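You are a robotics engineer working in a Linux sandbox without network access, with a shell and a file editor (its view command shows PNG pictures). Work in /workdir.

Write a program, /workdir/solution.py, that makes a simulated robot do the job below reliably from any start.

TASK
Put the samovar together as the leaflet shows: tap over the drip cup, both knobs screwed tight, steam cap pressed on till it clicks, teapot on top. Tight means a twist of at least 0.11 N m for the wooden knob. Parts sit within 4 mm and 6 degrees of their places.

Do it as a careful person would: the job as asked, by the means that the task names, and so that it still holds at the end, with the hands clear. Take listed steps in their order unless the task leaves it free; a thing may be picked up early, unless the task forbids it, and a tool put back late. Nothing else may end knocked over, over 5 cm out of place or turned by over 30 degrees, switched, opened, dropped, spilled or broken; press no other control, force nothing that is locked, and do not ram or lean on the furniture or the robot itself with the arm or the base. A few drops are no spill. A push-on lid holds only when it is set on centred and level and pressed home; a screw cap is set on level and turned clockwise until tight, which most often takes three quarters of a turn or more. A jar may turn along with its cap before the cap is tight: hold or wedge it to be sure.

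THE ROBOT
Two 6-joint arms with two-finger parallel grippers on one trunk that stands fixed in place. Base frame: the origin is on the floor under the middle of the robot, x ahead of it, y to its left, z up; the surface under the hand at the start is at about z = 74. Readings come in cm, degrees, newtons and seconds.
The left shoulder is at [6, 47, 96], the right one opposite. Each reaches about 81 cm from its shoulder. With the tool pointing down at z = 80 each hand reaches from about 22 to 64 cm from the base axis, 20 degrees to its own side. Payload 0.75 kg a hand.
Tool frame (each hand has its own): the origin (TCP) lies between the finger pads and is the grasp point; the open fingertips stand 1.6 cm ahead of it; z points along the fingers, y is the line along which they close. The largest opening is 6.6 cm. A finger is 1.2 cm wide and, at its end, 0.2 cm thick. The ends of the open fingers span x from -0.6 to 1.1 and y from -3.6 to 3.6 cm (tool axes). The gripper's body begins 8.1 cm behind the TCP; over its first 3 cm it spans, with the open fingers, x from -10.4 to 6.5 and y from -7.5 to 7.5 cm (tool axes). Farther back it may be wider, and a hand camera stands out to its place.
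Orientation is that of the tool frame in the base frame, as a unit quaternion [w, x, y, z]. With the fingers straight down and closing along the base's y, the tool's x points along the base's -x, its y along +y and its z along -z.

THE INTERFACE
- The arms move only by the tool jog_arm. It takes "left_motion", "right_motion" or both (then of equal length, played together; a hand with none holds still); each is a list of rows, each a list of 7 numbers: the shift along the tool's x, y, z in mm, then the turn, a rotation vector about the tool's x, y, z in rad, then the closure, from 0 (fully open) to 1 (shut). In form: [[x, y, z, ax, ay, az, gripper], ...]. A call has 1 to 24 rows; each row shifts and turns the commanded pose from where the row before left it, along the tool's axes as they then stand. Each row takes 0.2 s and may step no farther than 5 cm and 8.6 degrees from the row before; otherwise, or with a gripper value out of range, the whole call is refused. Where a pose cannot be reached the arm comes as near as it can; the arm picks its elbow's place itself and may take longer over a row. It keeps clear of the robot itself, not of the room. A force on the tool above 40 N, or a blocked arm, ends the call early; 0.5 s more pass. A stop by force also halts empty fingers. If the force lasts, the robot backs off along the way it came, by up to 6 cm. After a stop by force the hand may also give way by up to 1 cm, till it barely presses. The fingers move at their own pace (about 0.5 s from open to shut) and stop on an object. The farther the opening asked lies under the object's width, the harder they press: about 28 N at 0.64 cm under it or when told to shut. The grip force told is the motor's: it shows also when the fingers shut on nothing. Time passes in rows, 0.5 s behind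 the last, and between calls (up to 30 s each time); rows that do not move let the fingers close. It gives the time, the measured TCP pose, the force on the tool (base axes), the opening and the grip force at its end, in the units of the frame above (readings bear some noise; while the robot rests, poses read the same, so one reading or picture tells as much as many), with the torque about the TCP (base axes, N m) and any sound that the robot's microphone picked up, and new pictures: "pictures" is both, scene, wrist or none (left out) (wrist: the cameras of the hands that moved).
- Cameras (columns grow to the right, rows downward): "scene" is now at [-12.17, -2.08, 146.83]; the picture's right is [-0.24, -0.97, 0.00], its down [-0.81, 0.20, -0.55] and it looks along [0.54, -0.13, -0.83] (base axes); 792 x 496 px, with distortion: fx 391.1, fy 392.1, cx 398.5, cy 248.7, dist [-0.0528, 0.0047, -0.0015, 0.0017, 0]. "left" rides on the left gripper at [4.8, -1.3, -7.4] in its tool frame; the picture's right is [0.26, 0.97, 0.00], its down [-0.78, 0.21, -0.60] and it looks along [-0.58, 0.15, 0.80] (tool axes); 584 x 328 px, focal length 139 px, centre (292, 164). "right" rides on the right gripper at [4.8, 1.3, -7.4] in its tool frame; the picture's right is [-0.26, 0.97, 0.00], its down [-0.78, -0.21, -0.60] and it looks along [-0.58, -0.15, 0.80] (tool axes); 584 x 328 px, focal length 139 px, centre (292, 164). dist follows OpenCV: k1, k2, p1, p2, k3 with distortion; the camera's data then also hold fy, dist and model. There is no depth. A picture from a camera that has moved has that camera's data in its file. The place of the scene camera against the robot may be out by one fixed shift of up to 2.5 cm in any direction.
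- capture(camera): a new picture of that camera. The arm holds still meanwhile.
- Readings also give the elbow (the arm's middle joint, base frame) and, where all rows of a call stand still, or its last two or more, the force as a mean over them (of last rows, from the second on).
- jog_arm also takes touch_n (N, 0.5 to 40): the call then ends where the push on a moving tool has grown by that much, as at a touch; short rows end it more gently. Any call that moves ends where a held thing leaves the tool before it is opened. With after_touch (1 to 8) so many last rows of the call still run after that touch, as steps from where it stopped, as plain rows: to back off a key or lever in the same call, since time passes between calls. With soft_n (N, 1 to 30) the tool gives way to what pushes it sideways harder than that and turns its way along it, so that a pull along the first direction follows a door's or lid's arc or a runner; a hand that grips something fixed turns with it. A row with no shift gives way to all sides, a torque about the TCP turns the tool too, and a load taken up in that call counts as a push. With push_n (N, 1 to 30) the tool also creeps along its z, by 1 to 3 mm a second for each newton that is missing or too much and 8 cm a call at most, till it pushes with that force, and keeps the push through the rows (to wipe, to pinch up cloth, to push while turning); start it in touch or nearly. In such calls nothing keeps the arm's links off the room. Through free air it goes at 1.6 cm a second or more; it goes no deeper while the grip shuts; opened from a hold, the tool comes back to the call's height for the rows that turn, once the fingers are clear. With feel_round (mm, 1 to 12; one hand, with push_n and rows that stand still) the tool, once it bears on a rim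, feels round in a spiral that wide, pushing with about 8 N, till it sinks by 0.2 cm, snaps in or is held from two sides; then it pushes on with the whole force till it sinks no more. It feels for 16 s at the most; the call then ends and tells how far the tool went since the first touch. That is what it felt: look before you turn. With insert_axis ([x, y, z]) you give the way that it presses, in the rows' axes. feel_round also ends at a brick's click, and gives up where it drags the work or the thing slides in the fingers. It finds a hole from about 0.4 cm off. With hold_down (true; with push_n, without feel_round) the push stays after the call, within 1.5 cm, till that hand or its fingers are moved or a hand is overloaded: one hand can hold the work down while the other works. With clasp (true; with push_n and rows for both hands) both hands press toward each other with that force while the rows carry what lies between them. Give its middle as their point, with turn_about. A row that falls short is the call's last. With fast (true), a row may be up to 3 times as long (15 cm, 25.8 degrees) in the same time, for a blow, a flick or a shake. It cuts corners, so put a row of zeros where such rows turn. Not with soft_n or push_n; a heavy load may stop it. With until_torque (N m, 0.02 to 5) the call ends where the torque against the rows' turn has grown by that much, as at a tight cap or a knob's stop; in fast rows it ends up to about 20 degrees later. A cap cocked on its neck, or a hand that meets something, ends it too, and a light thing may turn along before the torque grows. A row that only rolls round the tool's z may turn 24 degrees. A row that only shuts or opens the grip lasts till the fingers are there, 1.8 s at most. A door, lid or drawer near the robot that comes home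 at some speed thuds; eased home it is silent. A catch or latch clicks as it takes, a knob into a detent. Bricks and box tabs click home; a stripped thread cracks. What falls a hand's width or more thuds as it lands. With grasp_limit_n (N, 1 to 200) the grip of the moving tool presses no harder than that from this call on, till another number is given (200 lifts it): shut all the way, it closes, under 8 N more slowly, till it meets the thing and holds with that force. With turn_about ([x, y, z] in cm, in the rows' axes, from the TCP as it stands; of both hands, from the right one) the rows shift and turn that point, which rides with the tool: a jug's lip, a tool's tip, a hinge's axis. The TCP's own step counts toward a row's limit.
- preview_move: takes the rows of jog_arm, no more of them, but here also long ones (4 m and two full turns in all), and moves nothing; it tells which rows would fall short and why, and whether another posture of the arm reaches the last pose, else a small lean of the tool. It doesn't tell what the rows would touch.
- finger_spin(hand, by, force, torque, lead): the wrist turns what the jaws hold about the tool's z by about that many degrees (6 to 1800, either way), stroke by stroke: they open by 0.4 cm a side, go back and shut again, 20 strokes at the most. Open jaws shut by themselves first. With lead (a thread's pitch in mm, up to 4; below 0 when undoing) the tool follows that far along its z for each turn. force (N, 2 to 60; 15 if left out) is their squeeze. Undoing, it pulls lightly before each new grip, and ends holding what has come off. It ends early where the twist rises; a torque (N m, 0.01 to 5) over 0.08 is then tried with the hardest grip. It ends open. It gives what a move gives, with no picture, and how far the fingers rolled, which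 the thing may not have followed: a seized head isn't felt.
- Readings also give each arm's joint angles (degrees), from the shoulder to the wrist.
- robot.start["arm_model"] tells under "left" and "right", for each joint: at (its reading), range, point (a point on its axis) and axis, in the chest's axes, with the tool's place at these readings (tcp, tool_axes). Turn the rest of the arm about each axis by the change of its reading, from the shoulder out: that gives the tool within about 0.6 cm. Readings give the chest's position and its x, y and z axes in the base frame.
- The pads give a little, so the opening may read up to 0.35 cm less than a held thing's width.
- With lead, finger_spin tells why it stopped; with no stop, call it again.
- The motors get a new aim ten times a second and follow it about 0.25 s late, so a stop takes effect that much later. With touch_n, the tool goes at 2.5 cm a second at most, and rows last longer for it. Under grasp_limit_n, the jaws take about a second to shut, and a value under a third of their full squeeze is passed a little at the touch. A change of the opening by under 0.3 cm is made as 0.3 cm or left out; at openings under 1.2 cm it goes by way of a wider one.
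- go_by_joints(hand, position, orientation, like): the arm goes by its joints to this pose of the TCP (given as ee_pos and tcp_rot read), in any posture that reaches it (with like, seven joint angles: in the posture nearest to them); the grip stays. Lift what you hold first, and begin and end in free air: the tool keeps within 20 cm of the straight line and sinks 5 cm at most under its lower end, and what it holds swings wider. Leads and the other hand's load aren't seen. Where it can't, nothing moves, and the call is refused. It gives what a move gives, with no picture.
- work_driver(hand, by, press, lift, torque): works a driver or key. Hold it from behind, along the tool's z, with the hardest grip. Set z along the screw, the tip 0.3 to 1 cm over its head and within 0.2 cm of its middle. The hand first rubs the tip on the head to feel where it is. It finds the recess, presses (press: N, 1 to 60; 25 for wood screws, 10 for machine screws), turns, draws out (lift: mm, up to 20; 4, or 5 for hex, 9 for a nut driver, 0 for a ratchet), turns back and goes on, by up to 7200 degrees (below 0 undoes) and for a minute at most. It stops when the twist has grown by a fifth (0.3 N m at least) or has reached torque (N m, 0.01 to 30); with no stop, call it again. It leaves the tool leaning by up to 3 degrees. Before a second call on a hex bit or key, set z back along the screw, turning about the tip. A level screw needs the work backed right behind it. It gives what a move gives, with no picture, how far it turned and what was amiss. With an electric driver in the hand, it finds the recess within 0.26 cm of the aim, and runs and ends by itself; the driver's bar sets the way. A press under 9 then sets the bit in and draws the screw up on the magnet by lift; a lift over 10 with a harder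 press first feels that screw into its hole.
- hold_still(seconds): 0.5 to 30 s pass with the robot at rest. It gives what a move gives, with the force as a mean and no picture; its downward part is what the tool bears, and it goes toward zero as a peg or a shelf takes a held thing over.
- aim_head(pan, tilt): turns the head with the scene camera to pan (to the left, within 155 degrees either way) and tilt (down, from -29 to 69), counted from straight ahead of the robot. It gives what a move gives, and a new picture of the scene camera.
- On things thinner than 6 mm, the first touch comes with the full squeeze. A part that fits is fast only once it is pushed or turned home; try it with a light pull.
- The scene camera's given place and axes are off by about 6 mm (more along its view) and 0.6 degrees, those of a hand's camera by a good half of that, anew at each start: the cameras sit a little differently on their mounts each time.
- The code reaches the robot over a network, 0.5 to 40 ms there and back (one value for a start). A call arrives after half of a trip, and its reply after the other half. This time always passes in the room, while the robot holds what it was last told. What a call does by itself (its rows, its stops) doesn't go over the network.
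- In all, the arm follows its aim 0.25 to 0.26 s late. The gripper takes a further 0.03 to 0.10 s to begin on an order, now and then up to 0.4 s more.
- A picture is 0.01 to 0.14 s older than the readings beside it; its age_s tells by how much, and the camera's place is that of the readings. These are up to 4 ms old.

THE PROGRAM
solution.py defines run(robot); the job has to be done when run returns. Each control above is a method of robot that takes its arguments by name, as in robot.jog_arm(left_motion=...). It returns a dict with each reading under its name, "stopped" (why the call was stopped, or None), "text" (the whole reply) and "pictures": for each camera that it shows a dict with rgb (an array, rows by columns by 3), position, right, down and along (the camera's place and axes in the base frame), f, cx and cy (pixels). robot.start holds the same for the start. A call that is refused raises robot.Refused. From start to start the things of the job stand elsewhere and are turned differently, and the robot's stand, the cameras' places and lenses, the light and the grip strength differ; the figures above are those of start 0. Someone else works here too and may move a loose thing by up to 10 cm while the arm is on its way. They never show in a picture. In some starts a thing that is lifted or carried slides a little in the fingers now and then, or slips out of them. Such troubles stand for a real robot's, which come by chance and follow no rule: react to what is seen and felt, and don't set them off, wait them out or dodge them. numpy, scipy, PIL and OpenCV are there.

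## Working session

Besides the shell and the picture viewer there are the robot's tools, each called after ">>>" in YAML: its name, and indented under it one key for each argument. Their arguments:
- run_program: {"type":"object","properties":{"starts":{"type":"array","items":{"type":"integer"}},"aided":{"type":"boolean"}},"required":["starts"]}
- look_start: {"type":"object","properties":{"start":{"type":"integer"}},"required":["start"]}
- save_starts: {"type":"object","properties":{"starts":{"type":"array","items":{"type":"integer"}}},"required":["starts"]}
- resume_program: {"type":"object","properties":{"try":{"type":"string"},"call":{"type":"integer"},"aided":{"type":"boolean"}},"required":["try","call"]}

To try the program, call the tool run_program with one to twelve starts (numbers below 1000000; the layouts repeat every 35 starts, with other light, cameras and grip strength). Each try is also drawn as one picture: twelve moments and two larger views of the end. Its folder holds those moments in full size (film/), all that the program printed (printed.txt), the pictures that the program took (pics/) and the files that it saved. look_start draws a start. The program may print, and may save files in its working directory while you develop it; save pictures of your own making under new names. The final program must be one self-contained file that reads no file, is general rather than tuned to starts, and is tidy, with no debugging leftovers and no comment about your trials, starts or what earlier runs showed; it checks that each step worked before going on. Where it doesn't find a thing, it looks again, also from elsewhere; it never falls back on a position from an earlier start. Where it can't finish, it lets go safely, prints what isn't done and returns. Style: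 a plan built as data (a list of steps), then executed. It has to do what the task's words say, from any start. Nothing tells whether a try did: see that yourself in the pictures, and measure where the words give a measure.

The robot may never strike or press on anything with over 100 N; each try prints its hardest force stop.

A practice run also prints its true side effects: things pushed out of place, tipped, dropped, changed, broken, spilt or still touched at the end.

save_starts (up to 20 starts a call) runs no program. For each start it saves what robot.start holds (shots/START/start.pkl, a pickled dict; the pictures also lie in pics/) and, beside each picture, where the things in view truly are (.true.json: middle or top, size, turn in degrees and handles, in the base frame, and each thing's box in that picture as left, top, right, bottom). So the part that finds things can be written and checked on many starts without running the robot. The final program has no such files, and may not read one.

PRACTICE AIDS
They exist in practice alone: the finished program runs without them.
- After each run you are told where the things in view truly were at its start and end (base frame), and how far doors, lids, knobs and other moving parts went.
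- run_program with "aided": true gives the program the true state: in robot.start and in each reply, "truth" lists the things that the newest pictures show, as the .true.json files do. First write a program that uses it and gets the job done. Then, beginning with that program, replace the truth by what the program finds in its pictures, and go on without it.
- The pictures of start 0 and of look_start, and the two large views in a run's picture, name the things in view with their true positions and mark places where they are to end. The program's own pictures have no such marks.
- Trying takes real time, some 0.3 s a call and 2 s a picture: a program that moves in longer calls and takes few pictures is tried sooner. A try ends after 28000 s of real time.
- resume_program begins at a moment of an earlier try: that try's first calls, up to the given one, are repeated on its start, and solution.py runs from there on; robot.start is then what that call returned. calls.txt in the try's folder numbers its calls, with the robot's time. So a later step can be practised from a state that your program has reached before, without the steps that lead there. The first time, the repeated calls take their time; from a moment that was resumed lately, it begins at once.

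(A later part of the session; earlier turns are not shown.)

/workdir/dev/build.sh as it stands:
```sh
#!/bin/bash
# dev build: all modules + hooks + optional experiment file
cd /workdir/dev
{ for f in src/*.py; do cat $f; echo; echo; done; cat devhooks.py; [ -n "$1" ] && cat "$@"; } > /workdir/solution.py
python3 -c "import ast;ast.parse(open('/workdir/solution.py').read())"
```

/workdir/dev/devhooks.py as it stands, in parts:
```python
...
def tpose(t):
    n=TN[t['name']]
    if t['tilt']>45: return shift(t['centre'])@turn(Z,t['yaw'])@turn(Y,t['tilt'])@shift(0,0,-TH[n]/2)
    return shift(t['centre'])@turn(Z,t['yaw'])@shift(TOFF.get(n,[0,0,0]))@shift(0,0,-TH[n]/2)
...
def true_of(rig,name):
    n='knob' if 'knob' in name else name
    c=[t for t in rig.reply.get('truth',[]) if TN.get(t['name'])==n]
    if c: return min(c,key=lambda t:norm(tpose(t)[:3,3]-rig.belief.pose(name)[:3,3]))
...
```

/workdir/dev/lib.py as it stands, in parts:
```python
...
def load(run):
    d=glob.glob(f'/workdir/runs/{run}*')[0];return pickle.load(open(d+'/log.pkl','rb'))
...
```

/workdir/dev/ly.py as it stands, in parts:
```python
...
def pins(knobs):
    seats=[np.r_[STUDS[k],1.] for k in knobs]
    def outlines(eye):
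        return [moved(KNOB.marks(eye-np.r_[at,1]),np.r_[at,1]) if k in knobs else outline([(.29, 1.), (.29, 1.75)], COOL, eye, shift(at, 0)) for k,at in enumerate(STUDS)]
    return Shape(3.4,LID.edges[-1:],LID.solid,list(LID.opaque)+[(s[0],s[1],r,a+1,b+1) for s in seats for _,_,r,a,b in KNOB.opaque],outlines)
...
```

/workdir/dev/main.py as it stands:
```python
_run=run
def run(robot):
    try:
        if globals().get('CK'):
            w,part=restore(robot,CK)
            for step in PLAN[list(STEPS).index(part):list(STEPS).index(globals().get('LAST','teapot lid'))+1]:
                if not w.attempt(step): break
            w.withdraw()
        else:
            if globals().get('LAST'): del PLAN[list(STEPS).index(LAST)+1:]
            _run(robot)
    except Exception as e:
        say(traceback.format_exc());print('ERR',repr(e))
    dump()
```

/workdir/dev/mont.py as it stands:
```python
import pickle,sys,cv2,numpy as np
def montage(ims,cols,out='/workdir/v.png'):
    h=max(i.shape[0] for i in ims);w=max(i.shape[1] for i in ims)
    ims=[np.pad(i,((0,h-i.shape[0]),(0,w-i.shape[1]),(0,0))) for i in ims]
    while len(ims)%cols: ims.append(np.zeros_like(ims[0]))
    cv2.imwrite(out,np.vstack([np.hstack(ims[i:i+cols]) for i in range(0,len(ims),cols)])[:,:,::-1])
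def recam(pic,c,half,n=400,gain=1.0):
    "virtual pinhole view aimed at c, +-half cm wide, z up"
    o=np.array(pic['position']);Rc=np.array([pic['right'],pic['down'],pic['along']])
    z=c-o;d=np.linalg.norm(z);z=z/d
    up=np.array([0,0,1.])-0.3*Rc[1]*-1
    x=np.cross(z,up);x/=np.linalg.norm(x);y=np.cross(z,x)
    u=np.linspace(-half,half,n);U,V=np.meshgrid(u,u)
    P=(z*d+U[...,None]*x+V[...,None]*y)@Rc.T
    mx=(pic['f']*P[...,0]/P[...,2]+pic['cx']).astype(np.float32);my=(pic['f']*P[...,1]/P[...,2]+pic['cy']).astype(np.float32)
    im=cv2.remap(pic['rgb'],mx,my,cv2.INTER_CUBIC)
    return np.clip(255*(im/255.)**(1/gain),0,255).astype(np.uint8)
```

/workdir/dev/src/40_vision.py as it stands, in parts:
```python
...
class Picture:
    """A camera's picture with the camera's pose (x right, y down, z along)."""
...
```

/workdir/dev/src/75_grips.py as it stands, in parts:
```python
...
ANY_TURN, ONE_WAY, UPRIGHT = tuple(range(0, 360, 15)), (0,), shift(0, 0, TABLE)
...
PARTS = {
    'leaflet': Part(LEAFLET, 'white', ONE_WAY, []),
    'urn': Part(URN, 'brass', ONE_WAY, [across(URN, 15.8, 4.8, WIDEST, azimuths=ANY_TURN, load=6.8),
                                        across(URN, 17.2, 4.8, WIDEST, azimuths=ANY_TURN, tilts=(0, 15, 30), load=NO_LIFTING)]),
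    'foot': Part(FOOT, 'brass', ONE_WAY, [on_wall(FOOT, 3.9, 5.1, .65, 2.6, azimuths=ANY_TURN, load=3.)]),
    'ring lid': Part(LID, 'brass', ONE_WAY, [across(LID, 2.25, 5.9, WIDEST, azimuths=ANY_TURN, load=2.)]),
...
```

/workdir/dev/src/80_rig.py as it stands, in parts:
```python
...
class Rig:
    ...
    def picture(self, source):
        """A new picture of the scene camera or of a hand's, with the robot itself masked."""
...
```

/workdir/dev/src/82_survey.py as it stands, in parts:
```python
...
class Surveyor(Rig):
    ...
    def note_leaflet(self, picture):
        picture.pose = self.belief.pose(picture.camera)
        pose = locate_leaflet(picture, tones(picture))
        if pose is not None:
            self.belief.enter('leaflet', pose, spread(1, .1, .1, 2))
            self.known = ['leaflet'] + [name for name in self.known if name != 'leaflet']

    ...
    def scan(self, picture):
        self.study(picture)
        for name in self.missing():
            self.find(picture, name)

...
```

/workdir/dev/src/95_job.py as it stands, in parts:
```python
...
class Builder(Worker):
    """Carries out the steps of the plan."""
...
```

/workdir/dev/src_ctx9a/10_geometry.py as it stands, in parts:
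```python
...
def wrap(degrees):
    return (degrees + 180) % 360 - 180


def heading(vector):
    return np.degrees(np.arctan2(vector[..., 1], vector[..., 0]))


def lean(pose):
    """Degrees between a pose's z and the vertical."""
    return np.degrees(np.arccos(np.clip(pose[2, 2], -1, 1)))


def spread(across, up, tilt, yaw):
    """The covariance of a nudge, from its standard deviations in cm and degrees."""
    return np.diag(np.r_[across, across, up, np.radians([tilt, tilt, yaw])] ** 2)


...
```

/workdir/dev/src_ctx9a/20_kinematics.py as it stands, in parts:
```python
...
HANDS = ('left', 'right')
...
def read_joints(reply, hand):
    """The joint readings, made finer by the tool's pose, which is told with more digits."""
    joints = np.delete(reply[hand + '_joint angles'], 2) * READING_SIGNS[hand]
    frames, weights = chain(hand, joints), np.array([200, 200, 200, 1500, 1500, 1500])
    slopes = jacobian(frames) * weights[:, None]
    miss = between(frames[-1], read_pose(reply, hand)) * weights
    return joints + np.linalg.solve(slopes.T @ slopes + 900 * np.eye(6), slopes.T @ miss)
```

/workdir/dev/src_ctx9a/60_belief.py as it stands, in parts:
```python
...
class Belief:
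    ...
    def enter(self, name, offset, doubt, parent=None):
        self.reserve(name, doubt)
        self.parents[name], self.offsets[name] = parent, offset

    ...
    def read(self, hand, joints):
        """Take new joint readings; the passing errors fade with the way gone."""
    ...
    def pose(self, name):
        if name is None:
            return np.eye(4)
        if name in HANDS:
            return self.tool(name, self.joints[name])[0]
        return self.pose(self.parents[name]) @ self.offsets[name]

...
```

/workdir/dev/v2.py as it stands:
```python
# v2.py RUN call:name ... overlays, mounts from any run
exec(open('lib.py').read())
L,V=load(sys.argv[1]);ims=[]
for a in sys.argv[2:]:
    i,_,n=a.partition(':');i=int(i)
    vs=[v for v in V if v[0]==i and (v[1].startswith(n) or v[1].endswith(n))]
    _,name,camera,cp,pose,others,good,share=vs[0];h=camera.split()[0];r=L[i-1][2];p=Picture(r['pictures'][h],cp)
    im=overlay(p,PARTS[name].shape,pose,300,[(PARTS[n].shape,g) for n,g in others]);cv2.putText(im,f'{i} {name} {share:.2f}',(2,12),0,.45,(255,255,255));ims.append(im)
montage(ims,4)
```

```bash
cd /workdir/dev; cat > ft.py <<'E'
# ft.py RUNGLOB...: finder on the first head picture of runs
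exec(open('lib.py').read())
import time
class Fake:
    def __init__(s,n): s.start=pickle.load(open(f'/workdir/shots/{n%35}/start.pkl','rb'))
for d in sorted(sum((glob.glob('/workdir/runs/'+g+'*/log.pkl') for g in sys.argv[1:]),[])):
    try: L,V=pickle.load(open(d,'rb'))
    except Exception: continue
    i=next((k for k,l in enumerate(L) if l and l[0]=='capture' and 'scene' in l[2]['pictures']),None)
    if i is None or i>8: continue
    r=L[i][2];w=Builder(Fake(int(d.split('start')[1].split('/')[0])));w.reply=r;t0=time.time()
    for h in HANDS: w.belief.read(h,read_joints(r,h))
    w.belief.enter('scene camera',Picture(r['pictures']['scene']).pose,spread(1.3,1.3,.6,.6))
    w.robot.capture=lambda camera: r
    p=w.picture('scene');w.note_leaflet(p);w.scan(p);bad=[]
    for n in PARTS:
        if n=='leaflet': continue
        if n not in w.known: bad.append(n+' MISSING');continue
        t=true_of(w,n);b=w.belief.pose(n)
        if not t: bad.append(n+' ?');continue
        T=tpose(t);e=norm((b-T)[:2,3]);y=0 if PARTS[n].turns==ANY_TURN else min(abs(wrap(heading(b[:3,0])-t['yaw']-np.array(PARTS[n].turns))))
        if 'knob' in n: e=norm((b@[0,0,1.8,1])[:2]-t['centre'][:2]);y=0 if (lean(b)>45)==(t['tilt']>45) else 99
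        if e>3.5 or y>10: bad.append(f'{n} {e:.1f} {y:.0f}')
    print(d.split('/')[-2],bad,f'{time.time()-t0:.0f}s',flush=True)
E
(OMP_NUM_THREADS=1 python3 ft.py 027 > /tmp/f0 2>&1 & OMP_NUM_THREADS=1 python3 ft.py 023 024 022 > /tmp/f1 2>&1; wait); cat /tmp/f0 /tmp/f1 | cut -c1-200
```

```text
027_start101 [] 6s
027_start102 [] 6s
027_start104 [] 6s
027_start105 [] 5s
027_start108 [] 6s
027_start109 [] 6s
027_start110 [] 6s
027_start111 [] 5s
027_start113 [] 5s
027_start117 [] 5s
023_start70 [] 6s
023_start73 [] 6s
023_start77 [] 6s
023_start86 ['urn 3.9 0', 'foot 3.8 1', 'ring lid 3.8 1', 'teapot 3.8 0', 'crown 4.0 0', 'key block 3.5 1', 'grate 3.6 0', 'teapot lid 3.7 0', 'tap key 3.5 2', 'steam cap 3.7 0'] 6s
024_start70 [] 6s
024_start72 ['second knob MISSING'] 5s
024_start74 [] 5s
024_start75 [] 6s
```

```bash
cd /workdir/dev; echo > last.py; ./build.sh main.py last.py
```

```text
(no output)
```

>>> run_program:
  starts: [142,147,149,150,151,153,154,155,156,158,159,173]
  aided: true

```text
start 142: the program ran to its end; ended at 1283 s after 848 calls; force stops 0; side effects: none; picture: runs/031_start142/film.png
truly, at the start (base frame, cm): samovar foot middle [49.6, -2.6, 77.1], turned -88.0 degrees; ash pan middle [32.8, -11.9, 75.0], turned 178.0 degrees; iron grate middle [36.8, -23.7, 75.4], turned -104.0 degrees; samovar urn middle [50.0, 19.9, 82.9], turned -12.0 degrees; ring lid middle [50.8, -21.4, 75.7], turned -88.0 degrees; samovar crown middle [54.7, -38.9, 76.2], turned -33.0 degrees; small teapot middle [33.4, -41.8, 77.9], turned -105.0 degrees; small teapot lid middle [25.4, -24.1, 75.6], turned 157.0 degrees; tap key middle [29.8, 22.7, 77.1], turned 121.0 degrees; wooden knob middle [22.4, -5.9, 75.2], turned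 -169.0 degrees; wooden knob middle [30.1, 10.4, 75.2], turned 43.0 degrees; steam cap middle [24.3, -13.5, 75.0], turned 35.0 degrees; key block middle [30.0, 31.0, 75.1], turned -90.0 degrees
truly, at the end (base frame, cm): samovar foot middle [32.0, -0.2, 77.1], turned -84.0 degrees; samovar urn middle [34.0, 0.1, 88.3], turned -86.0 degrees; ring lid middle [37.6, 0.4, 93.5], turned -86.0 degrees; samovar crown middle [54.7, -38.9, 76.2], turned -33.0 degrees; small teapot middle [33.4, -41.8, 77.9], turned -105.0 degrees; small teapot lid middle [25.4, -24.1, 75.6], turned 157.0 degrees; tap key middle [25.6, -0.5, 86.7], turned 95.0 degrees; wooden knob middle [38.1, -5.8, 94.6], turned 88.0 degrees; wooden knob middle [37.1, 6.6, 94.6], turned -72.0 degrees; steam cap middle [39.5, -18.2, 74.9], turned 53.0 degrees; key block middle [30.0, 31.0, 75.1], turned -90.0 degrees
steam cap: the steam cap does not click
steam cap: the steam cap does not click
steam cap: the steam cap does not click
steam cap: the right arm was stopped: stopped in row 7 (right hand): the held thing left the tool; the commanded pose is now the measured one
steam cap: the steam cap has moved
steam cap: the steam cap has moved
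Not done: steam cap, crown, teapot, teapot lid

start 147: the program ran to its end; ended at 1051 s after 474 calls; force stops 0; side effects: none; picture: runs/031_start147/film.png
truly, at the start (base frame, cm): samovar foot middle [41.2, 2.4, 77.1], turned -82.0 degrees; ash pan middle [62.0, 2.9, 75.0], turned 79.0 degrees; iron grate middle [36.2, -19.1, 75.4], turned 154.0 degrees; samovar urn middle [50.9, 27.4, 82.9], turned -176.0 degrees; ring lid middle [52.4, -17.2, 75.7], turned -104.0 degrees; samovar crown middle [51.2, -36.5, 76.2], turned -123.0 degrees; small teapot middle [36.3, -41.8, 77.9], turned 112.0 degrees; small teapot lid middle [30.5, -28.4, 75.6], turned 5.0 degrees; tap key middle [42.5, 46.3, 77.1], turned -52.0 degrees; wooden knob middle [28.2, 26.7, 75.2], turned 52.0 degrees; wooden knob middle [33.8, -10.9, 75.2], turned 12.0 degrees; steam cap middle [29.9, 21.0, 75.0], turned 130.0 degrees; key block middle [30.0, 36.0, 75.1], turned -90.0 degrees
truly, at the end (base frame, cm): samovar foot middle [30.4, 1.2, 77.1], turned -81.0 degrees; ash pan middle [36.1, 2.2, 77.2], turned -2.0 degrees; iron grate middle [36.3, 1.9, 79.8], turned -78.0 degrees; samovar urn middle [45.7, 13.4, 81.8], turned -160.0 degrees; ring lid middle [52.8, -17.7, 75.7], turned -102.0 degrees; samovar crown middle [51.2, -36.5, 76.2], turned -123.0 degrees; small teapot middle [36.3, -41.8, 77.9], turned 112.0 degrees; small teapot lid middle [30.5, -28.4, 75.6], turned 5.0 degrees; tap key middle [42.5, 46.3, 77.1], turned -52.0 degrees; wooden knob middle [48.0, 55.3, 75.8], turned 92.0 degrees; wooden knob middle [46.8, -55.0, 75.8], turned -105.0 degrees; steam cap middle [29.9, 21.0, 75.0], turned 130.0 degrees; key block middle [30.0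, 36.0, 75.1], turned -90.0 degrees
urn: the urn is not where it was left
urn: not found: urn
urn: not found: urn
urn: not found: urn
urn: not found: urn
urn: not found: urn
Not done: urn, tap key, ring lid, first knob, second knob, steam cap, crown, teapot, teapot lid

start 149: the program ran to its end; ended at 1650 s after 1113 calls; force stops 0; side effects: none; picture: runs/031_start149/film.png
truly, at the start (base frame, cm): samovar foot middle [57.5, 12.1, 77.1], turned -89.0 degrees; ash pan middle [40.0, -26.8, 75.0], turned -159.0 degrees; iron grate middle [39.5, -13.5, 75.4], turned -15.0 degrees; samovar urn middle [59.3, 36.2, 82.9], turned 104.0 degrees; ring lid middle [59.9, -11.6, 75.7], turned -167.0 degrees; samovar crown middle [57.3, -29.5, 76.2], turned -125.0 degrees; small teapot middle [37.0, -36.5, 77.9], turned 179.0 degrees; small teapot lid middle [36.6, -3.2, 75.6], turned 154.0 degrees; tap key middle [34.5, 31.7, 77.1], turned -30.0 degrees; wooden knob middle [40.8, 19.5, 75.2], turned 20.0 degrees; wooden knob middle [38.4, 54.3, 75.2], turned 77.0 degrees; steam cap middle [29.5, -9.5, 75.0], turned 27.0 degrees; key block middle [35.0, 41.0, 75.1], turned -90.0 degrees
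truly, at the end (base frame, cm): samovar foot middle [31.1, 1.9, 77.1], turned -92.0 degrees; samovar urn middle [33.3, 1.9, 88.3], turned -92.0 degrees; ring lid middle [37.0, 1.9, 93.5], turned -91.0 degrees; samovar crown middle [37.0, 1.9, 97.4], turned -54.0 degrees; small teapot middle [37.1, 2.2, 102.3], turned -91.0 degrees; small teapot lid middle [37.1, 2.3, 107.2], turned -42.0 degrees; tap key middle [24.9, 2.2, 86.7], turned -92.0 degrees; wooden knob middle [36.9, -4.3, 94.6], turned 118.0 degrees; wooden knob middle [37.0, 8.1, 94.6], turned -98.0 degrees; steam cap middle [31.2, 2.0, 93.9], turned 138.0 degrees; key block middle [35.0, 41.0, 75.1], turned -90.0 degrees
first knob: the first knob has moved
steam cap: the steam cap does not click
steam cap: the steam cap does not click
steam cap: the steam cap does not click
The samovar is put together.

start 150: the program ran to its end; ended at 1118 s after 654 calls; force stops 0; side effects: none; picture: runs/031_start150/film.png
truly, at the start (base frame, cm): samovar foot middle [46.8, 6.3, 77.1], turned -96.0 degrees; ash pan middle [26.1, -5.5, 75.0], turned 49.0 degrees; iron grate middle [35.8, -12.2, 75.4], turned 115.0 degrees; samovar urn middle [53.6, 34.0, 82.9], turned -76.0 degrees; ring lid middle [51.6, -13.8, 75.7], turned -91.0 degrees; samovar crown middle [54.7, -31.4, 76.2], turned 55.0 degrees; small teapot middle [32.6, -37.3, 77.9], turned 156.0 degrees; small teapot lid middle [29.7, -21.5, 75.6], turned -82.0 degrees; tap key middle [32.7, 48.9, 77.1], turned -77.0 degrees; wooden knob middle [30.6, 21.9, 75.2], turned -174.0 degrees; wooden knob middle [26.9, 8.8, 75.2], turned -147.0 degrees; steam cap middle [27.4, -13.5, 75.0], turned 129.0 degrees; key block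 middle [30.0, 41.0, 75.1], turned -90.0 degrees
truly, at the end (base frame, cm): samovar foot middle [31.2, 2.0, 77.1], turned -96.0 degrees; samovar urn middle [33.3, 2.0, 88.3], turned -100.0 degrees; ring lid middle [37.0, 1.5, 93.5], turned -131.0 degrees; samovar crown middle [54.7, -31.4, 76.2], turned 55.0 degrees; small teapot middle [32.6, -37.3, 77.9], turned 156.0 degrees; small teapot lid middle [29.7, -21.5, 75.6], turned -82.0 degrees; tap key middle [25.1, 3.5, 86.7], turned -97.0 degrees; wooden knob middle [44.9, 54.0, 75.8], turned 83.0 degrees; wooden knob middle [32.9, -3.2, 94.6], turned 113.0 degrees; steam cap middle [27.4, -13.5, 75.0], turned 129.0 degrees; key block middle [30.0, 41.0, 75.1], turned -90.0 degrees
grate: the grate does not show where it was
urn: the left arm was stopped: stopped in row 5 (left hand): the held thing left the tool; the commanded pose is now the measured one
first knob: the first knob has moved
first knob: the right arm was stopped: stopped in row 1 (right hand): the held thing left the tool; the commanded pose is now the measured one
first knob: the right arm was stopped: stopped in row 1 (right hand): the held thing left the tool; the commanded pose is now the measured one
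first knob: the fingers missed the first knob
first knob: not found: first knob
first knob: not found: first knob
Not done: first knob, second knob, steam cap, crown, teapot, teapot lid

start 151: the program ran to its end; ended at 1399 s after 926 calls; force stops 0; side effects: none; picture: runs/031_start151/film.png
truly, at the start (base frame, cm): samovar foot middle [43.1, -4.0, 77.1], turned -90.0 degrees; ash pan middle [60.7, 1.1, 75.0], turned -16.0 degrees; iron grate middle [36.1, -17.9, 75.4], turned 61.0 degrees; samovar urn middle [54.8, 29.7, 82.9], turned 114.0 degrees; ring lid middle [51.7, -24.7, 75.7], turned 12.0 degrees; samovar crown middle [52.0, -42.2, 76.2], turned -165.0 degrees; small teapot middle [37.5, -52.6, 77.9], turned -65.0 degrees; small teapot lid middle [35.1, -36.6, 75.6], turned -37.0 degrees; tap key middle [30.2, 43.2, 77.1], turned 80.0 degrees; wooden knob middle [30.7, 16.2, 75.2], turned -51.0 degrees; wooden knob middle [25.9, -10.2, 75.2], turned 145.0 degrees; steam cap middle [51.5, 6.6, 75.0], turned 15.0 degrees; key block middle [30.0, 31.0, 75.1], turned -90.0 degrees; leaflet middle [77.7, -30.2, 87.3], turned -83.0 degrees
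truly, at the end (base frame, cm): samovar foot middle [31.8, 0.9, 77.1], turned -92.0 degrees; samovar urn middle [34.1, 1.5, 88.3], turned -102.0 degrees; ring lid middle [37.7, 0.7, 93.5], turned -91.0 degrees; samovar crown middle [37.7, 0.9, 97.4], turned 165.0 degrees; small teapot middle [37.8, 1.0, 102.3], turned -91.0 degrees; small teapot lid middle [37.8, 1.0, 107.2], turned 158.0 degrees; tap key middle [25.7, 3.2, 86.7], turned 88.0 degrees; wooden knob middle [37.8, 6.9, 94.6], turned -148.0 degrees; wooden knob middle [37.6, -5.5, 94.6], turned 76.0 degrees; steam cap middle [31.9, 0.8, 93.9], turned 81.0 degrees; key block middle [30.0, 31.0, 75.1], turned -90.0 degrees
grate: the grate has moved
The samovar is put together.

start 153: the program ran to its end; ended at 1809 s after 1323 calls; force stops 0; side effects: none; picture: runs/031_start153/film.png
truly, at the start (base frame, cm): samovar foot middle [53.1, 1.0, 77.1], turned -90.0 degrees; ash pan middle [36.6, -17.9, 75.0], turned -28.0 degrees; iron grate middle [45.3, -18.9, 75.4], turned -88.0 degrees; samovar urn middle [68.6, 28.2, 82.9], turned 158.0 degrees; ring lid middle [61.9, -17.9, 75.7], turned -43.0 degrees; samovar crown middle [65.0, -46.8, 76.2], turned 157.0 degrees; small teapot middle [49.8, -40.3, 77.9], turned -76.0 degrees; small teapot lid middle [38.2, -29.7, 75.6], turned -97.0 degrees; tap key middle [49.0, 43.9, 77.1], turned 40.0 degrees; wooden knob middle [43.3, 13.8, 75.2], turned -56.0 degrees; wooden knob middle [36.4, 6.6, 75.2], turned -133.0 degrees; steam cap middle [33.1, -10.2, 75.0], turned -51.0 degrees; key block middle [40.0, 36.0, 75.1], turned -90.0 degrees
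truly, at the end (base frame, cm): samovar foot middle [34.2, 4.4, 77.1], turned -105.0 degrees; samovar urn middle [36.3, 3.9, 88.3], turned -108.0 degrees; ring lid middle [39.8, 2.9, 93.5], turned -110.0 degrees; samovar crown middle [39.8, 2.7, 97.4], turned -134.0 degrees; small teapot middle [39.8, 2.8, 102.3], turned -111.0 degrees; small teapot lid middle [39.8, 2.9, 107.2], turned 167.0 degrees; tap key middle [28.2, 6.5, 86.7], turned -107.0 degrees; wooden knob middle [42.0, 8.7, 94.6], turned 62.0 degrees; wooden knob middle [37.7, -2.9, 94.6], turned 77.0 degrees; steam cap middle [34.4, 4.9, 93.9], turned -99.0 degrees; key block middle [40.0, 36.0, 75.1], turned -90.0 degrees
ash pan: the ash pan sticks
ash pan: the ash pan sticks
urn: the urn does not go in
The samovar is put together.

start 154: the program ran to its end; ended at 685 s after 274 calls; force stops 0; side effects: none; picture: runs/031_start154/film.png
truly, at the start (base frame, cm): samovar foot middle [38.1, 11.0, 77.1], turned -90.0 degrees; ash pan middle [29.9, -2.9, 75.0], turned -68.0 degrees; iron grate middle [31.7, -13.6, 75.4], turned 68.0 degrees; samovar urn middle [61.2, 35.9, 82.9], turned 148.0 degrees; ring lid middle [48.6, -7.8, 75.7], turned -83.0 degrees; samovar crown middle [48.0, -25.4, 76.2], turned 157.0 degrees; small teapot middle [28.5, -36.4, 77.9], turned -48.0 degrees; small teapot lid middle [20.8, -3.9, 75.6], turned 18.0 degrees; tap key middle [35.1, 52.1, 77.1], turned -88.0 degrees; wooden knob middle [56.3, 12.0, 75.2], turned 180.0 degrees; wooden knob middle [31.3, 31.5, 75.2], turned -166.0 degrees; steam cap middle [32.8, 21.0, 75.0], turned -91.0 degrees; leaflet middle [71.6, -17.9, 87.3], turned -82.0 degrees; key block middle [25.0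, 46.0, 75.1], turned -90.0 degrees
truly, at the end (base frame, cm): samovar foot middle [38.1, 11.0, 77.1], turned -90.0 degrees; ash pan middle [29.9, -2.9, 75.0], turned -68.0 degrees; iron grate middle [31.7, -13.6, 75.4], turned 68.0 degrees; samovar urn middle [61.2, 35.9, 82.9], turned 148.0 degrees; ring lid middle [48.6, -7.8, 75.7], turned -83.0 degrees; samovar crown middle [48.0, -25.4, 76.2], turned 157.0 degrees; small teapot middle [28.5, -36.4, 77.9], turned -48.0 degrees; small teapot lid middle [20.8, -3.9, 75.6], turned 18.0 degrees; tap key middle [35.1, 52.1, 77.1], turned -88.0 degrees; wooden knob middle [48.4, 54.4, 75.8], turned 99.0 degrees; wooden knob middle [41.0, 34.8, 75.8], turned -111.0 degrees; steam cap middle [32.8, 21.0, 75.0], turned -91.0 degrees; key block middle [25.0, 46.0, 75.1], turned -90.0 degrees
foot: the teapot lid does not show where it was
foot: the teapot lid does not show where it was
foot: the teapot lid does not show where it was
foot: the teapot lid does not show where it was
foot: the teapot lid does not show where it was
foot: the teapot lid does not show where it was
Not done: foot, ash pan, grate, urn, tap key, ring lid, first knob, second knob, steam cap, crown, teapot, teapot lid

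start 155: the program ran to its end; ended at 657 s after 383 calls; force stops 0; side effects: none; picture: runs/031_start155/film.png
truly, at the start (base frame, cm): samovar foot middle [57.4, -6.5, 77.1], turned 96.0 degrees; ash pan middle [33.2, -36.0, 75.0], turned -160.0 degrees; iron grate middle [34.9, -25.1, 75.4], turned 172.0 degrees; samovar urn middle [45.3, 15.5, 82.9], turned -90.0 degrees; ring lid middle [50.0, -29.0, 75.7], turned -90.0 degrees; samovar crown middle [52.8, -56.3, 76.2], turned 34.0 degrees; small teapot middle [37.0, -45.5, 77.9], turned 0.0 degrees; small teapot lid middle [39.4, -57.7, 75.6], turned 171.0 degrees; tap key middle [36.0, 35.9, 77.1], turned 127.0 degrees; wooden knob middle [34.6, -14.1, 75.2], turned 162.0 degrees; wooden knob middle [29.3, 8.7, 75.2], turned 24.0 degrees; steam cap middle [39.3, -7.9, 75.0], turned -31.0 degrees; key block middle [30.0, 26.0, 75.1], turned -90.0 degrees; leaflet middle [75.8, -43.5, 87.3], turned -74.0 degrees
truly, at the end (base frame, cm): samovar foot middle [35.2, 2.1, 77.1], turned 94.0 degrees; samovar urn middle [32.9, 2.6, 88.3], turned 104.0 degrees; ring lid middle [50.0, -29.0, 75.7], turned -90.0 degrees; samovar crown middle [52.8, -56.3, 76.2], turned 34.0 degrees; small teapot middle [37.0, -45.5, 77.9], turned 0.0 degrees; small teapot lid middle [39.4, -57.7, 75.6], turned 171.0 degrees; tap key middle [39.8, 3.0, 76.2], turned 37.0 degrees; wooden knob middle [26.8, -21.2, 75.8], turned 92.0 degrees; wooden knob middle [42.4, 17.1, 75.8], turned -123.0 degrees; steam cap middle [39.6, -15.8, 75.0], turned -29.0 degrees; key block middle [30.0, 26.0, 75.1], turned -90.0 degrees
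tap key: the tap key is not where it was left
tap key: no way leads the tap key to its seat
tap key: no way leads the tap key to its seat
tap key: no way leads the tap key to its seat
tap key: no way leads the tap key to its seat
tap key: no way leads the tap key to its seat
Not done: tap key, ring lid, first knob, second knob, steam cap, crown, teapot, teapot lid

start 156: the program ran to its end; ended at 1244 s after 843 calls; force stops 0; side effects: none; picture: runs/031_start156/film.png
truly, at the start (base frame, cm): samovar foot middle [44.7, 4.9, 77.1], turned -91.0 degrees; ash pan middle [29.8, -11.9, 75.0], turned 64.0 degrees; iron grate middle [33.0, -23.6, 75.4], turned -79.0 degrees; samovar urn middle [54.6, 34.2, 82.9], turned -122.0 degrees; ring lid middle [51.1, -11.7, 75.7], turned -96.0 degrees; samovar crown middle [58.1, -36.7, 76.2], turned 130.0 degrees; small teapot middle [37.4, -41.2, 77.9], turned -22.0 degrees; small teapot lid middle [45.4, -26.5, 75.6], turned -139.0 degrees; tap key middle [31.8, 18.4, 77.1], turned 83.0 degrees; wooden knob middle [27.0, 12.7, 75.2], turned 16.0 degrees; wooden knob middle [25.3, -3.3, 75.2], turned -80.0 degrees; steam cap middle [38.3, -11.0, 75.0], turned -104.0 degrees; key block middle [30.0, 41.0, 75.1], turned -90.0 degrees
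truly, at the end (base frame, cm): samovar foot middle [31.0, 4.7, 77.1], turned -100.0 degrees; ash pan middle [36.7, 3.7, 77.2], turned 151.0 degrees; iron grate middle [36.7, 3.6, 79.8], turned 60.0 degrees; samovar urn middle [33.2, 4.4, 88.3], turned -103.0 degrees; ring lid middle [36.6, 3.5, 93.5], turned -105.0 degrees; samovar crown middle [36.9, 3.5, 97.4], turned -124.0 degrees; small teapot middle [36.9, 3.5, 102.3], turned -104.0 degrees; small teapot lid middle [36.8, 3.5, 107.2], turned 142.0 degrees; tap key middle [24.9, 6.2, 86.7], turned 78.0 degrees; wooden knob middle [38.2, 9.5, 94.6], turned -128.0 degrees; wooden knob middle [35.0, -2.5, 94.6], turned -110.0 degrees; steam cap middle [31.0, 5.0, 93.9], turned 169.0 degrees; key block middle [30.0, 41.0, 75.1], turned -90.0 degrees
ash pan: the right arm was stopped: stopped in row 5 (right hand): the held thing left the tool; the commanded pose is now the measured one
ash pan: the ash pan sticks
The samovar is put together.

start 158: the program ran to its end; ended at 263 s after 135 calls; force stops 6, the hardest at 47 N; side effects: none; picture: runs/031_start158/film.png
truly, at the start (base frame, cm): samovar foot middle [43.6, -3.2, 77.1], turned -86.0 degrees; ash pan middle [37.1, -16.1, 75.0], turned -86.0 degrees; iron grate middle [33.7, -25.3, 75.4], turned -96.0 degrees; samovar urn middle [58.6, 23.1, 82.9], turned -76.0 degrees; ring lid middle [52.9, -23.7, 75.7], turned 58.0 degrees; samovar crown middle [57.1, -49.2, 76.2], turned 19.0 degrees; small teapot middle [36.5, -45.6, 77.9], turned -137.0 degrees; small teapot lid middle [24.7, -26.3, 75.6], turned 157.0 degrees; tap key middle [21.6, 12.3, 77.1], turned -61.0 degrees; wooden knob middle [38.7, 33.4, 75.2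], turned 100.0 degrees; wooden knob middle [27.3, -14.7, 75.2], turned 94.0 degrees; steam cap middle [31.6, -32.9, 75.0], turned -116.0 degrees; key block middle [30.0, 31.0, 75.1], turned -90.0 degrees
truly, at the end (base frame, cm): samovar foot middle [43.6, -3.2, 77.1], turned -86.0 degrees; ash pan middle [37.1, -16.1, 75.0], turned -86.0 degrees; iron grate middle [33.7, -25.3, 75.4], turned -96.0 degrees; samovar urn middle [58.6, 23.1, 82.9], turned -76.0 degrees; ring lid middle [52.9, -23.7, 75.7], turned 58.0 degrees; samovar crown middle [57.1, -49.2, 76.2], turned 19.0 degrees; small teapot middle [36.5, -45.6, 77.9], turned -137.0 degrees; small teapot lid middle [24.7, -26.3, 75.6], turned 157.0 degrees; tap key middle [21.6, 12.3, 77.1], turned -61.0 degrees; wooden knob middle [38.7, 33.4, 75.2], turned 100.0 degrees; wooden knob middle [46.3, -55.4, 75.8], turned -108.0 degrees; steam cap middle [31.6, -32.9, 75.0], turned -116.0 degrees; key block middle [30.0, 31.0, 75.1], turned -90.0 degrees
foot: the left arm was stopped: stopped in row 2 (left hand): the force on the tool passed its limit at 44 N (the readings are from after the stop); the commanded pose is now the measured one
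foot: the left arm was stopped: stopped in row 2 (left hand): the force on the tool passed its limit at 47 N (the readings are from after the stop); the commanded pose is now the measured one
foot: the left arm was stopped: stopped in row 2 (left hand): the force on the tool passed its limit at 44 N (the readings are from after the stop); the commanded pose is now the measured one
foot: the left arm was stopped: stopped in row 2 (left hand): the force on the tool passed its limit at 45 N (the readings are from after the stop); the commanded pose is now the measured one
foot: the left arm was stopped: stopped in row 2 (left hand): the force on the tool passed its limit at 43 N (the readings are from after the stop); the commanded pose is now the measured one
foot: the left arm was stopped: stopped in row 2 (left hand): the force on the tool passed its limit at 42 N (the readings are from after the stop); the commanded pose is now the measured one
Not done: foot, ash pan, grate, urn, tap key, ring lid, first knob, second knob, steam cap, crown, teapot, teapot lid

start 159: the program ran to its end; ended at 391 s after 219 calls; force stops 0; side effects: none; picture: runs/031_start159/film.png
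truly, at the start (base frame, cm): samovar foot middle [53.3, 12.2, 77.1], turned -85.0 degrees; ash pan middle [35.5, 3.3, 75.0], turned -70.0 degrees; iron grate middle [39.7, -7.3, 75.4], turned -92.0 degrees; samovar urn middle [57.6, 38.2, 82.9], turned 158.0 degrees; ring lid middle [57.5, -9.1, 75.7], turned -180.0 degrees; samovar crown middle [61.5, -27.6, 76.2], turned 67.0 degrees; small teapot middle [44.5, -28.2, 77.9], turned -46.0 degrees; small teapot lid middle [30.3, -26.4, 75.6], turned -104.0 degrees; tap key middle [35.1, 30.1, 77.1], turned 48.0 degrees; wooden knob middle [32.1, -15.4, 75.2], turned 168.0 degrees; wooden knob middle [38.3, 37.3, 75.2], turned -75.0 degrees; steam cap middle [45.2, -15.0, 75.0], turned -37.0 degrees; key block middle [35.0, 46.0, 75.1], turned -90.0 degrees
truly, at the end (base frame, cm): samovar foot middle [39.2, 12.2, 77.1], turned -108.0 degrees; ash pan middle [35.2, 6.6, 75.9], turned -160.0 degrees; iron grate middle [39.7, -7.3, 75.4], turned -92.0 degrees; samovar urn middle [57.6, 38.2, 82.9], turned 158.0 degrees; ring lid middle [57.5, -9.1, 75.7], turned -180.0 degrees; samovar crown middle [61.5, -27.6, 76.2], turned 67.0 degrees; small teapot middle [44.5, -28.2, 77.9], turned -46.0 degrees; small teapot lid middle [30.3, -26.4, 75.6], turned -104.0 degrees; tap key middle [35.1, 30.1, 77.1], turned 48.0 degrees; wooden knob middle [43.7, 55.3, 75.8], turned 85.0 degrees; wooden knob middle [53.6, 55.0, 75.8], turned 122.0 degrees; steam cap middle [45.2, -15.0, 75.0], turned -37.0 degrees; key block middle [35.0, 46.0, 75.1], turned -90.0 degrees
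ash pan: lost sight of foot
ash pan: no way leads the ash pan to its seat
ash pan: no way leads the ash pan to its seat
ash pan: no way leads the ash pan to its seat
ash pan: no way leads the ash pan to its seat
ash pan: no way leads the ash pan to its seat
Not done: ash pan, grate, urn, tap key, ring lid, first knob, second knob, steam cap, crown, teapot, teapot lid

start 173: the program ran to its end; ended at 1305 s after 603 calls; force stops 0; side effects: none; picture: runs/031_start173/film.png
truly, at the start (base frame, cm): samovar foot middle [55.7, 5.0, 77.1], turned 99.0 degrees; ash pan middle [36.7, 8.4, 75.0], turned -58.0 degrees; iron grate middle [43.3, -19.4, 75.4], turned 173.0 degrees; samovar urn middle [67.0, 41.7, 82.9], turned -143.0 degrees; ring lid middle [62.5, -14.7, 75.7], turned -94.0 degrees; samovar crown middle [58.6, -31.0, 76.2], turned -179.0 degrees; small teapot middle [43.5, -37.2, 77.9], turned 177.0 degrees; small teapot lid middle [62.0, -43.5, 75.6], turned -156.0 degrees; tap key middle [45.7, 44.2, 77.1], turned 147.0 degrees; wooden knob middle [36.9, 25.9, 75.2], turned -79.0 degrees; wooden knob middle [54.6, 18.4, 75.2], turned -151.0 degrees; steam cap middle [46.3, 19.7, 75.0], turned -44.0 degrees; key block middle [40.0, 41.0, 75.1], turned -90.0 degrees
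truly, at the end (base frame, cm): samovar foot middle [45.1, 12.7, 77.1], turned 98.0 degrees; iron grate middle [39.1, 11.7, 79.8], turned -61.0 degrees; samovar urn middle [41.7, -3.1, 81.8], turned 70.0 degrees; ring lid middle [58.3, -16.7, 75.7], turned -25.0 degrees; samovar crown middle [58.6, -31.0, 76.2], turned -179.0 degrees; small teapot middle [43.5, -37.2, 77.9], turned 177.0 degrees; small teapot lid middle [62.0, -43.5, 75.6], turned -156.0 degrees; tap key middle [45.7, 44.2, 77.1], turned 147.0 degrees; wooden knob middle [48.0, 30.4, 75.8], turned -172.0 degrees; wooden knob middle [39.3, 55.6, 75.8], turned 109.0 degrees; steam cap middle [52.1, 48.2, 75.0], turned -3.0 degrees; key block middle [40.0, 41.0, 75.1], turned -90.0 degrees
foot: the second knob has moved
urn: the urn is not where it was left
urn: not found: urn
urn: not found: urn
urn: not found: urn
urn: not found: urn
urn: not found: urn
Not done: urn, tap key, ring lid, first knob, second knob, steam cap, crown, teapot, teapot lid
```

```bash
cd /workdir/runs; for s in 147 173; do echo == $s; grep -v "spot\|inch\|pins\|locate\|find\|twin" 031_start$s/say.txt | sed -n '/STEP urn/,/TROUBLE/p' | cut -c1-200 | tail -42; done
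```

```text
== 147
[217] STEP urn t 372.4
[217] LEG urn left cost 4.2 True [51. 23. 74.] -> [36.  2. 79.] yaw -81 lean 0 tilt 30
[233]   pick urn left miss [-0.02 -0.    0.11 -0.   -0.   -0.  ] [-15.86  31.93  78.72 -31.54  69.79  99.88] TRUE z [74.0, 91.8] c [50.9, 27.4, 82.9] tilt 0 yaw -176.0 belief-err [ 0.03 -0.24  0.03]
[235]   width 4.82
[238]   in hand [-0.22  0.15 -0.05 -0.43 -0.45  0.37] TRUE z [76.8, 94.9] c [50.9, 27.7, 85.9] tilt 1 yaw -176.0 belief-err [-0.04 -0.29 -0.06]
[243] UNSEEN in hand urn
[245] UNSEEN in hand urn
[258]   settled [ 0.23 -0.31  1.61 -0.64 -1.26 -0.71] TRUE z [78.2, 101.6] c [33.8, 1.2, 89.9] tilt 11 yaw -82.0 belief-err [-1.21 -0.16 -0.04]
[259]       dip 0.2 0.04 F 21.85
[260]       dip 0.4 0.05 F 22.53
[261]       dip 0.6 0.06 F 23.17
[262]       dip 0.8 0.61 F 21.18
[263]       dip 1.0 0.61 F 22.33
[264]       dip 1.2 0.63 F 23.12
[265]       dip 1.4 0.65 F 23.94
[266]       dip 1.6 0.65 F 24.65
[267]       dip 1.8 0.65 F 25.85
[268]       dip 2.0 1.19 F 24.27
[269]       dip 2.2 1.20 F 25.09
[270]       dip 2.4 1.66 F 23.25
[270]   poke [0. 0.] [ 0.52 -0.26 -0.05  0.84 -1.27 -1.  ] TRUE z [78.8, 101.0] c [34.0, 0.9, 89.9] tilt 9 yaw -82.0 belief-err [-1.12  0.2  -1.7 ]
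[270]   sunk 0.85
[270]   down [ 0.52 -0.26 -0.05  0.84 -1.27 -1.  ]
[272]   opened [-0.8   0.09 -2.26  1.16  2.52  0.56]
[274] UNCONFIRMED urn
[278] TROUBLE the urn is not where it was left
[278] STEP urn t 467.7
[316] TROUBLE not found: urn
[316] STEP urn t 578.4
[355] TROUBLE not found: urn
[355] STEP urn t 694.6
[394] TROUBLE not found: urn
[394] STEP urn t 810.8
[433] TROUBLE not found: urn
[433] STEP urn t 927.2
[472] TROUBLE not found: urn
== 173
[342]   drag [ 5.78 -2.21  0.38  0.26 -1.18 -1.21] 4.97 [6.2, -0.6, -0.2]
[343]   drag [ 0.86 -0.2   0.41  0.29 -1.34 -1.43] 4.97 [4.8, -0.1, 0.5]
[344]   drag [ 0.63 -0.1   0.45  0.04 -1.68 -0.16] 4.97 [5.6, -1.5, -3.3]
[345]   drag [ 0.56  0.02  0.43  0.14 -1.79  0.35] 4.97 [5.1, -1.3, -1.3]
[347]   opened [-0.49 -0.03  0.31  0.53 -1.79 -0.66]
[349]   dragged [ 4.03 -1.45  0.01 -0.05 -0.09  4.22] TRUE z [74.0, 91.8] c [61.2, 44.0, 82.9] tilt 0 yaw -141.0 belief-err [ 0.14 -0.1   0.01]
[349] LEG urn left cost 4.3 True [64. 41. 74.] -> [39. 12. 79.] yaw 97 lean 1 tilt 39
[362]   pick urn left miss [-0.08  0.06 -0.15  0.    0.    0.  ] [ -9.52  26.51  91.71  27.87  26.52 -42.94] TRUE z [74.0, 91.8] c [61.2, 44.0, 82.9] tilt 0 yaw -141.0 belief-err [ 0.09 -0.12  0.02]
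[364]   width 4.97
[367]   in hand [ 0.16  0.11  0.07  1.26 -0.02  2.15] TRUE z [76.7, 94.7] c [61.3, 44.0, 85.7] tilt 0 yaw -140.0 belief-err [-0.03 -0.12  0.12]
[372] UNSEEN in hand urn
[374] UNSEEN in hand urn
[387]   settled [ 0.32  0.12  1.3   0.43 -0.25 -0.54] TRUE z [79.7, 100.5] c [42.6, 10.5, 90.1] tilt 5 yaw 84.0 belief-err [ 0.59  0.98 -0.55]
[388]       dip 0.2 0.04 F 16.29
[389]       dip 0.4 0.06 F 17.48
[390]       dip 0.6 0.06 F 18.7
[391]       dip 0.8 0.07 F 19.77
[392]       dip 1.0 0.50 F 18.62
[393]       dip 1.2 0.51 F 19.9
[394]       dip 1.4 0.52 F 20.92
[395]       dip 1.6 0.90 F 20.09
[396]       dip 1.8 0.90 F 20.64
[397]       dip 2.0 0.91 F 21.76
[398]       dip 2.2 0.93 F 22.46
[399]       dip 2.4 0.97 F 23.83
[400]       dip 2.6 1.40 F 21.71
[400]   poke [0. 0.] [-0.11 -0.56 -0.09  0.34  1.88 -0.38] TRUE z [80.2, 99.8] c [42.7, 10.1, 90.0] tilt 3 yaw 85.0 belief-err [ 0.07  0.77 -1.84]
[400]   sunk 0.89
[400]   down [-0.11 -0.56 -0.09  0.34  1.88 -0.38]
[402]   opened [-0.13 -0.24  0.24 -0.13  0.35  2.22]
[404] UNCONFIRMED urn
[407] TROUBLE the urn is not where it was left
[407] STEP urn t 721.0
[445] TROUBLE not found: urn
[445] STEP urn t 831.5
[484] TROUBLE not found: urn
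[484] STEP urn t 947.8
[523] TROUBLE not found: urn
[523] STEP urn t 1064.2
[562] TROUBLE not found: urn
[562] STEP urn t 1180.7
[601] TROUBLE not found: urn
```

```bash
cd /workdir/runs; grep "^\[\(238\|24[0-5]\)\].*\(spot urn\|spot foot\)" 031_start147/say.txt | cut -c1-170; grep "^\[\(367\|37[0-4]\)\].*\(spot urn\|spot foot\)" 031_start173/say.txt | cut -c1-170; grep -v "spot\|inch\|pins\|locate\|find\|twin\|dip " 031_start153/say.txt | sed -n '/STEP urn/,/STEP tap/p' | cut -c1-200 | grep -v "drag\|sunk" | head -24; cd ../dev; python3 v2.py 031_start147 238:urn 243:urn 245:urn 274:urn; cp ../v.png /tmp/a.png;  python3 v2.py 031_start173 367:urn 372:urn 374:urn 404:urn; python3 -c "
import cv2,numpy as np
cv2.imwrite('/workdir/v.png',np.vstack([cv2.imread('/tmp/a.png'),cv2.imread('/workdir/v.png')]))"
```

```text
[238]     spot urn         ok  d22 sh0.55 n193/194 sur0.2 [ 0.02 -0.12  0.05] [-0.4 -0.1 -0. ] true-fit [0.02 0.32 0.03] yaw 1 tilt 1
[238]     spot foot        BAD d41 sh0.45 n45/45 sur0.1 [ 0.11 -0.04  0.02] [ 0.  -0.1  0.1] true-fit [-0.    0.25  0.03] yaw 0 tilt 0
[243]     spot urn         BAD d22 sh0.38 n188/194 sur26.2 [ 2.36 -0.4   0.2 ] [-1.3 -8.6 -0.4] true-fit [-0.9   0.43 -0.83] yaw 1 tilt 11
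[243]     spot urn         BAD d23 sh0.49 n183/194 sur9.9 [ 2.96 -0.43  0.24] [ -1.5 -11.1   0.1] true-fit [-1.5   0.46 -0.87] yaw 0 tilt 11
[243]     spot urn         BAD d23 sh0.50 n183/194 sur1.9 [ 2.98 -0.43  0.25] [ -1.6 -11.2   0. ] true-fit [-1.52  0.47 -0.88] yaw 1 tilt 11
[245]     spot urn         BAD d22 sh0.46 n181/194 sur24.6 [ 2.37 -0.36  0.22] [-1.2 -9.3  0.2] true-fit [-1.21  0.53 -0.8 ] yaw 1 tilt 10
[245]     spot urn         BAD d22 sh0.52 n185/194 sur7.6 [ 2.63 -0.39  0.22] [-1.4 -9.9 -0. ] true-fit [-1.47  0.57 -0.8 ] yaw 1 tilt 10
[245]     spot urn         BAD d22 sh0.52 n183/194 sur1.4 [ 2.64 -0.39  0.22] [ -1.4 -10.   -0.1] true-fit [-1.49  0.57 -0.8 ] yaw 1 tilt 10
[367]     spot urn         ok  d21 sh0.59 n198/186 sur0.4 [-0.04 -0.01  0.  ] [ 0.1 -0.1 -2.3] true-fit [ 0.04  0.13 -0.12] yaw 1 tilt 0
[372]     spot urn         BAD d21 sh0.17 n122/125 sur5.1 [-0.09 -0.09 -0.45] [-0.8  0.1  0.3] true-fit [-0.36 -0.83  0.06] yaw -6 tilt 6
[372]     spot urn         BAD d22 sh0.43 n130/125 sur6.3 [-0.65 -1.86 -0.09] [-6.7  2.3  1.5] true-fit [ 0.2   0.94 -0.3 ] yaw -7 tilt 6
[372]     spot urn         BAD d22 sh0.43 n134/125 sur0.2 [-0.68 -1.9  -0.08] [-6.8  2.4  0.3] true-fit [ 0.23  0.98 -0.31] yaw -6 tilt 6
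[374]     spot urn         BAD d21 sh0.24 n140/127 sur4.8 [-0.29 -0.82 -0.17] [-1.6  0.3  0.6] true-fit [-0.08  0.26 -0.14] yaw -8 tilt 5
[374]     spot urn         BAD d22 sh0.42 n135/127 sur2.0 [-0.53 -1.38 -0.14] [-4.8  1.7  0.3] true-fit [ 0.15  0.82 -0.17] yaw -8 tilt 5
[374]     spot urn         BAD d22 sh0.42 n133/127 sur1.0 [-0.51 -1.37 -0.15] [-4.8  1.6  0.7] true-fit [ 0.13  0.81 -0.17] yaw -8 tilt 5
[301] STEP urn t 470.6
[301] SLIDE urn left cost 0.4 True [66.93 24.54 74.01] yaw 157 -> [54.93 32.54 74.01] yaw 157 tilt 30
[309]   pick urn left miss [ 0.05 -0.13 -0.12 -0.   -0.   -0.  ] [-23.02  44.25  53.09  11.2   52.95 -18.11] TRUE z [74.0, 91.8] c [68.6, 28.2, 82.9] tilt 0 yaw 158.0 belief-err [-0.38 -0.1   0.01]
[311]   width 4.81
[319]   opened [-0.3   0.32  0.23 -0.99 -1.19 -0.25]
[321] LEG urn left cost 7.9 False [56. 32. 74.] -> [51. 31. 74.] yaw -147 lean 0 tilt 20
[328]   pick urn left miss [-0.04  0.01  0.05 -0.   -0.   -0.  ] [-15.37  24.75  87.6   -5.12  47.78  19.99] TRUE z [74.0, 91.8] c [57.7, 35.5, 82.9] tilt 0 yaw 156.0 belief-err [-0.29 -0.15  0.02]
[330]   width 4.93
[333] UNSEEN in hand urn
[333]   in hand [ 0.09 -0.01  0.    0.05 -0.1   0.06] TRUE z [77.2, 95.1] c [57.8, 35.3, 86.1] tilt 0 yaw 156.0 belief-err [-0.19 -0.1   0.08]
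[339]   settled [ 0.22 -0.12  0.59 -0.39 -0.52 -0.15] TRUE z [74.2, 92.5] c [49.5, 34.0, 83.4] tilt 1 yaw -141.0 belief-err [-0.39 -0.02  0.09]
[343]   down [ 0.17 -0.05  0.09 -0.14 -0.33 -0.36]
[345]   opened [ 0.09  0.18  0.02 -0.62  0.23 -0.75]
[347]   placed urn [ 0.   -0.16  0.    0.04 -0.02 -1.73] TRUE z [74.0, 91.8] c [49.5, 34.0, 82.9] tilt 0 yaw -141.0 belief-err [-0.61 -0.05  0.  ]
[347] LEG urn left cost 2.0 True [51. 31. 74.] -> [39.  3. 79.] yaw -105 lean 0 tilt 30
[356]   pick urn left miss [-0.    0.03  0.03  0.   -0.   -0.  ] [ -7.99  25.79  88.91 -31.13  63.31  95.79] TRUE z [74.0, 91.8] c [49.5, 34.0, 82.9] tilt 0 yaw -141.0 belief-err [-0.58 -0.14  0.02]
[358]   width 4.91
[361]   in hand [-0.1   0.09 -0.01 -0.13 -0.68  0.46] TRUE z [76.4, 94.7] c [49.3, 34.0, 85.5] tilt 1 yaw -140.0 belief-err [-0.63 -0.15  0.04]
[364] UNSEEN in hand urn
[366] UNSEEN in hand urn
[379]   settled [ 0.52 -0.55  1.85 -0.97 -1.56  0.31] TRUE z [76.7, 102.0] c [37.4, 1.3, 89.4] tilt 13 yaw -91.0 belief-err [-1.23  0.76  0.69]
[388]   poke [0. 0.] [ 1.16 -1.13  1.81 -1.51 -2.18  0.56] TRUE z [77.3, 101.4] c [37.7, 1.1, 89.4] tilt 11 yaw -90.0 belief-err [-0.89  0.32  0.65]
[402]   settled [ 0.32 -0.32  1.74 -0.69 -1.    0.43] TRUE z [76.6, 102.1] c [37.4, 1.4, 89.4] tilt 14 yaw -91.0 belief-err [-1.43  0.89  0.58]
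[411]   poke [0. 0.] [ 0.91 -0.93  1.72 -1.08 -1.55  0.17] TRUE z [77.2, 101.5] c [37.6, 1.1, 89.4] tilt 12 yaw -91.0 belief-err [-1.04  0.58  0.56]
```

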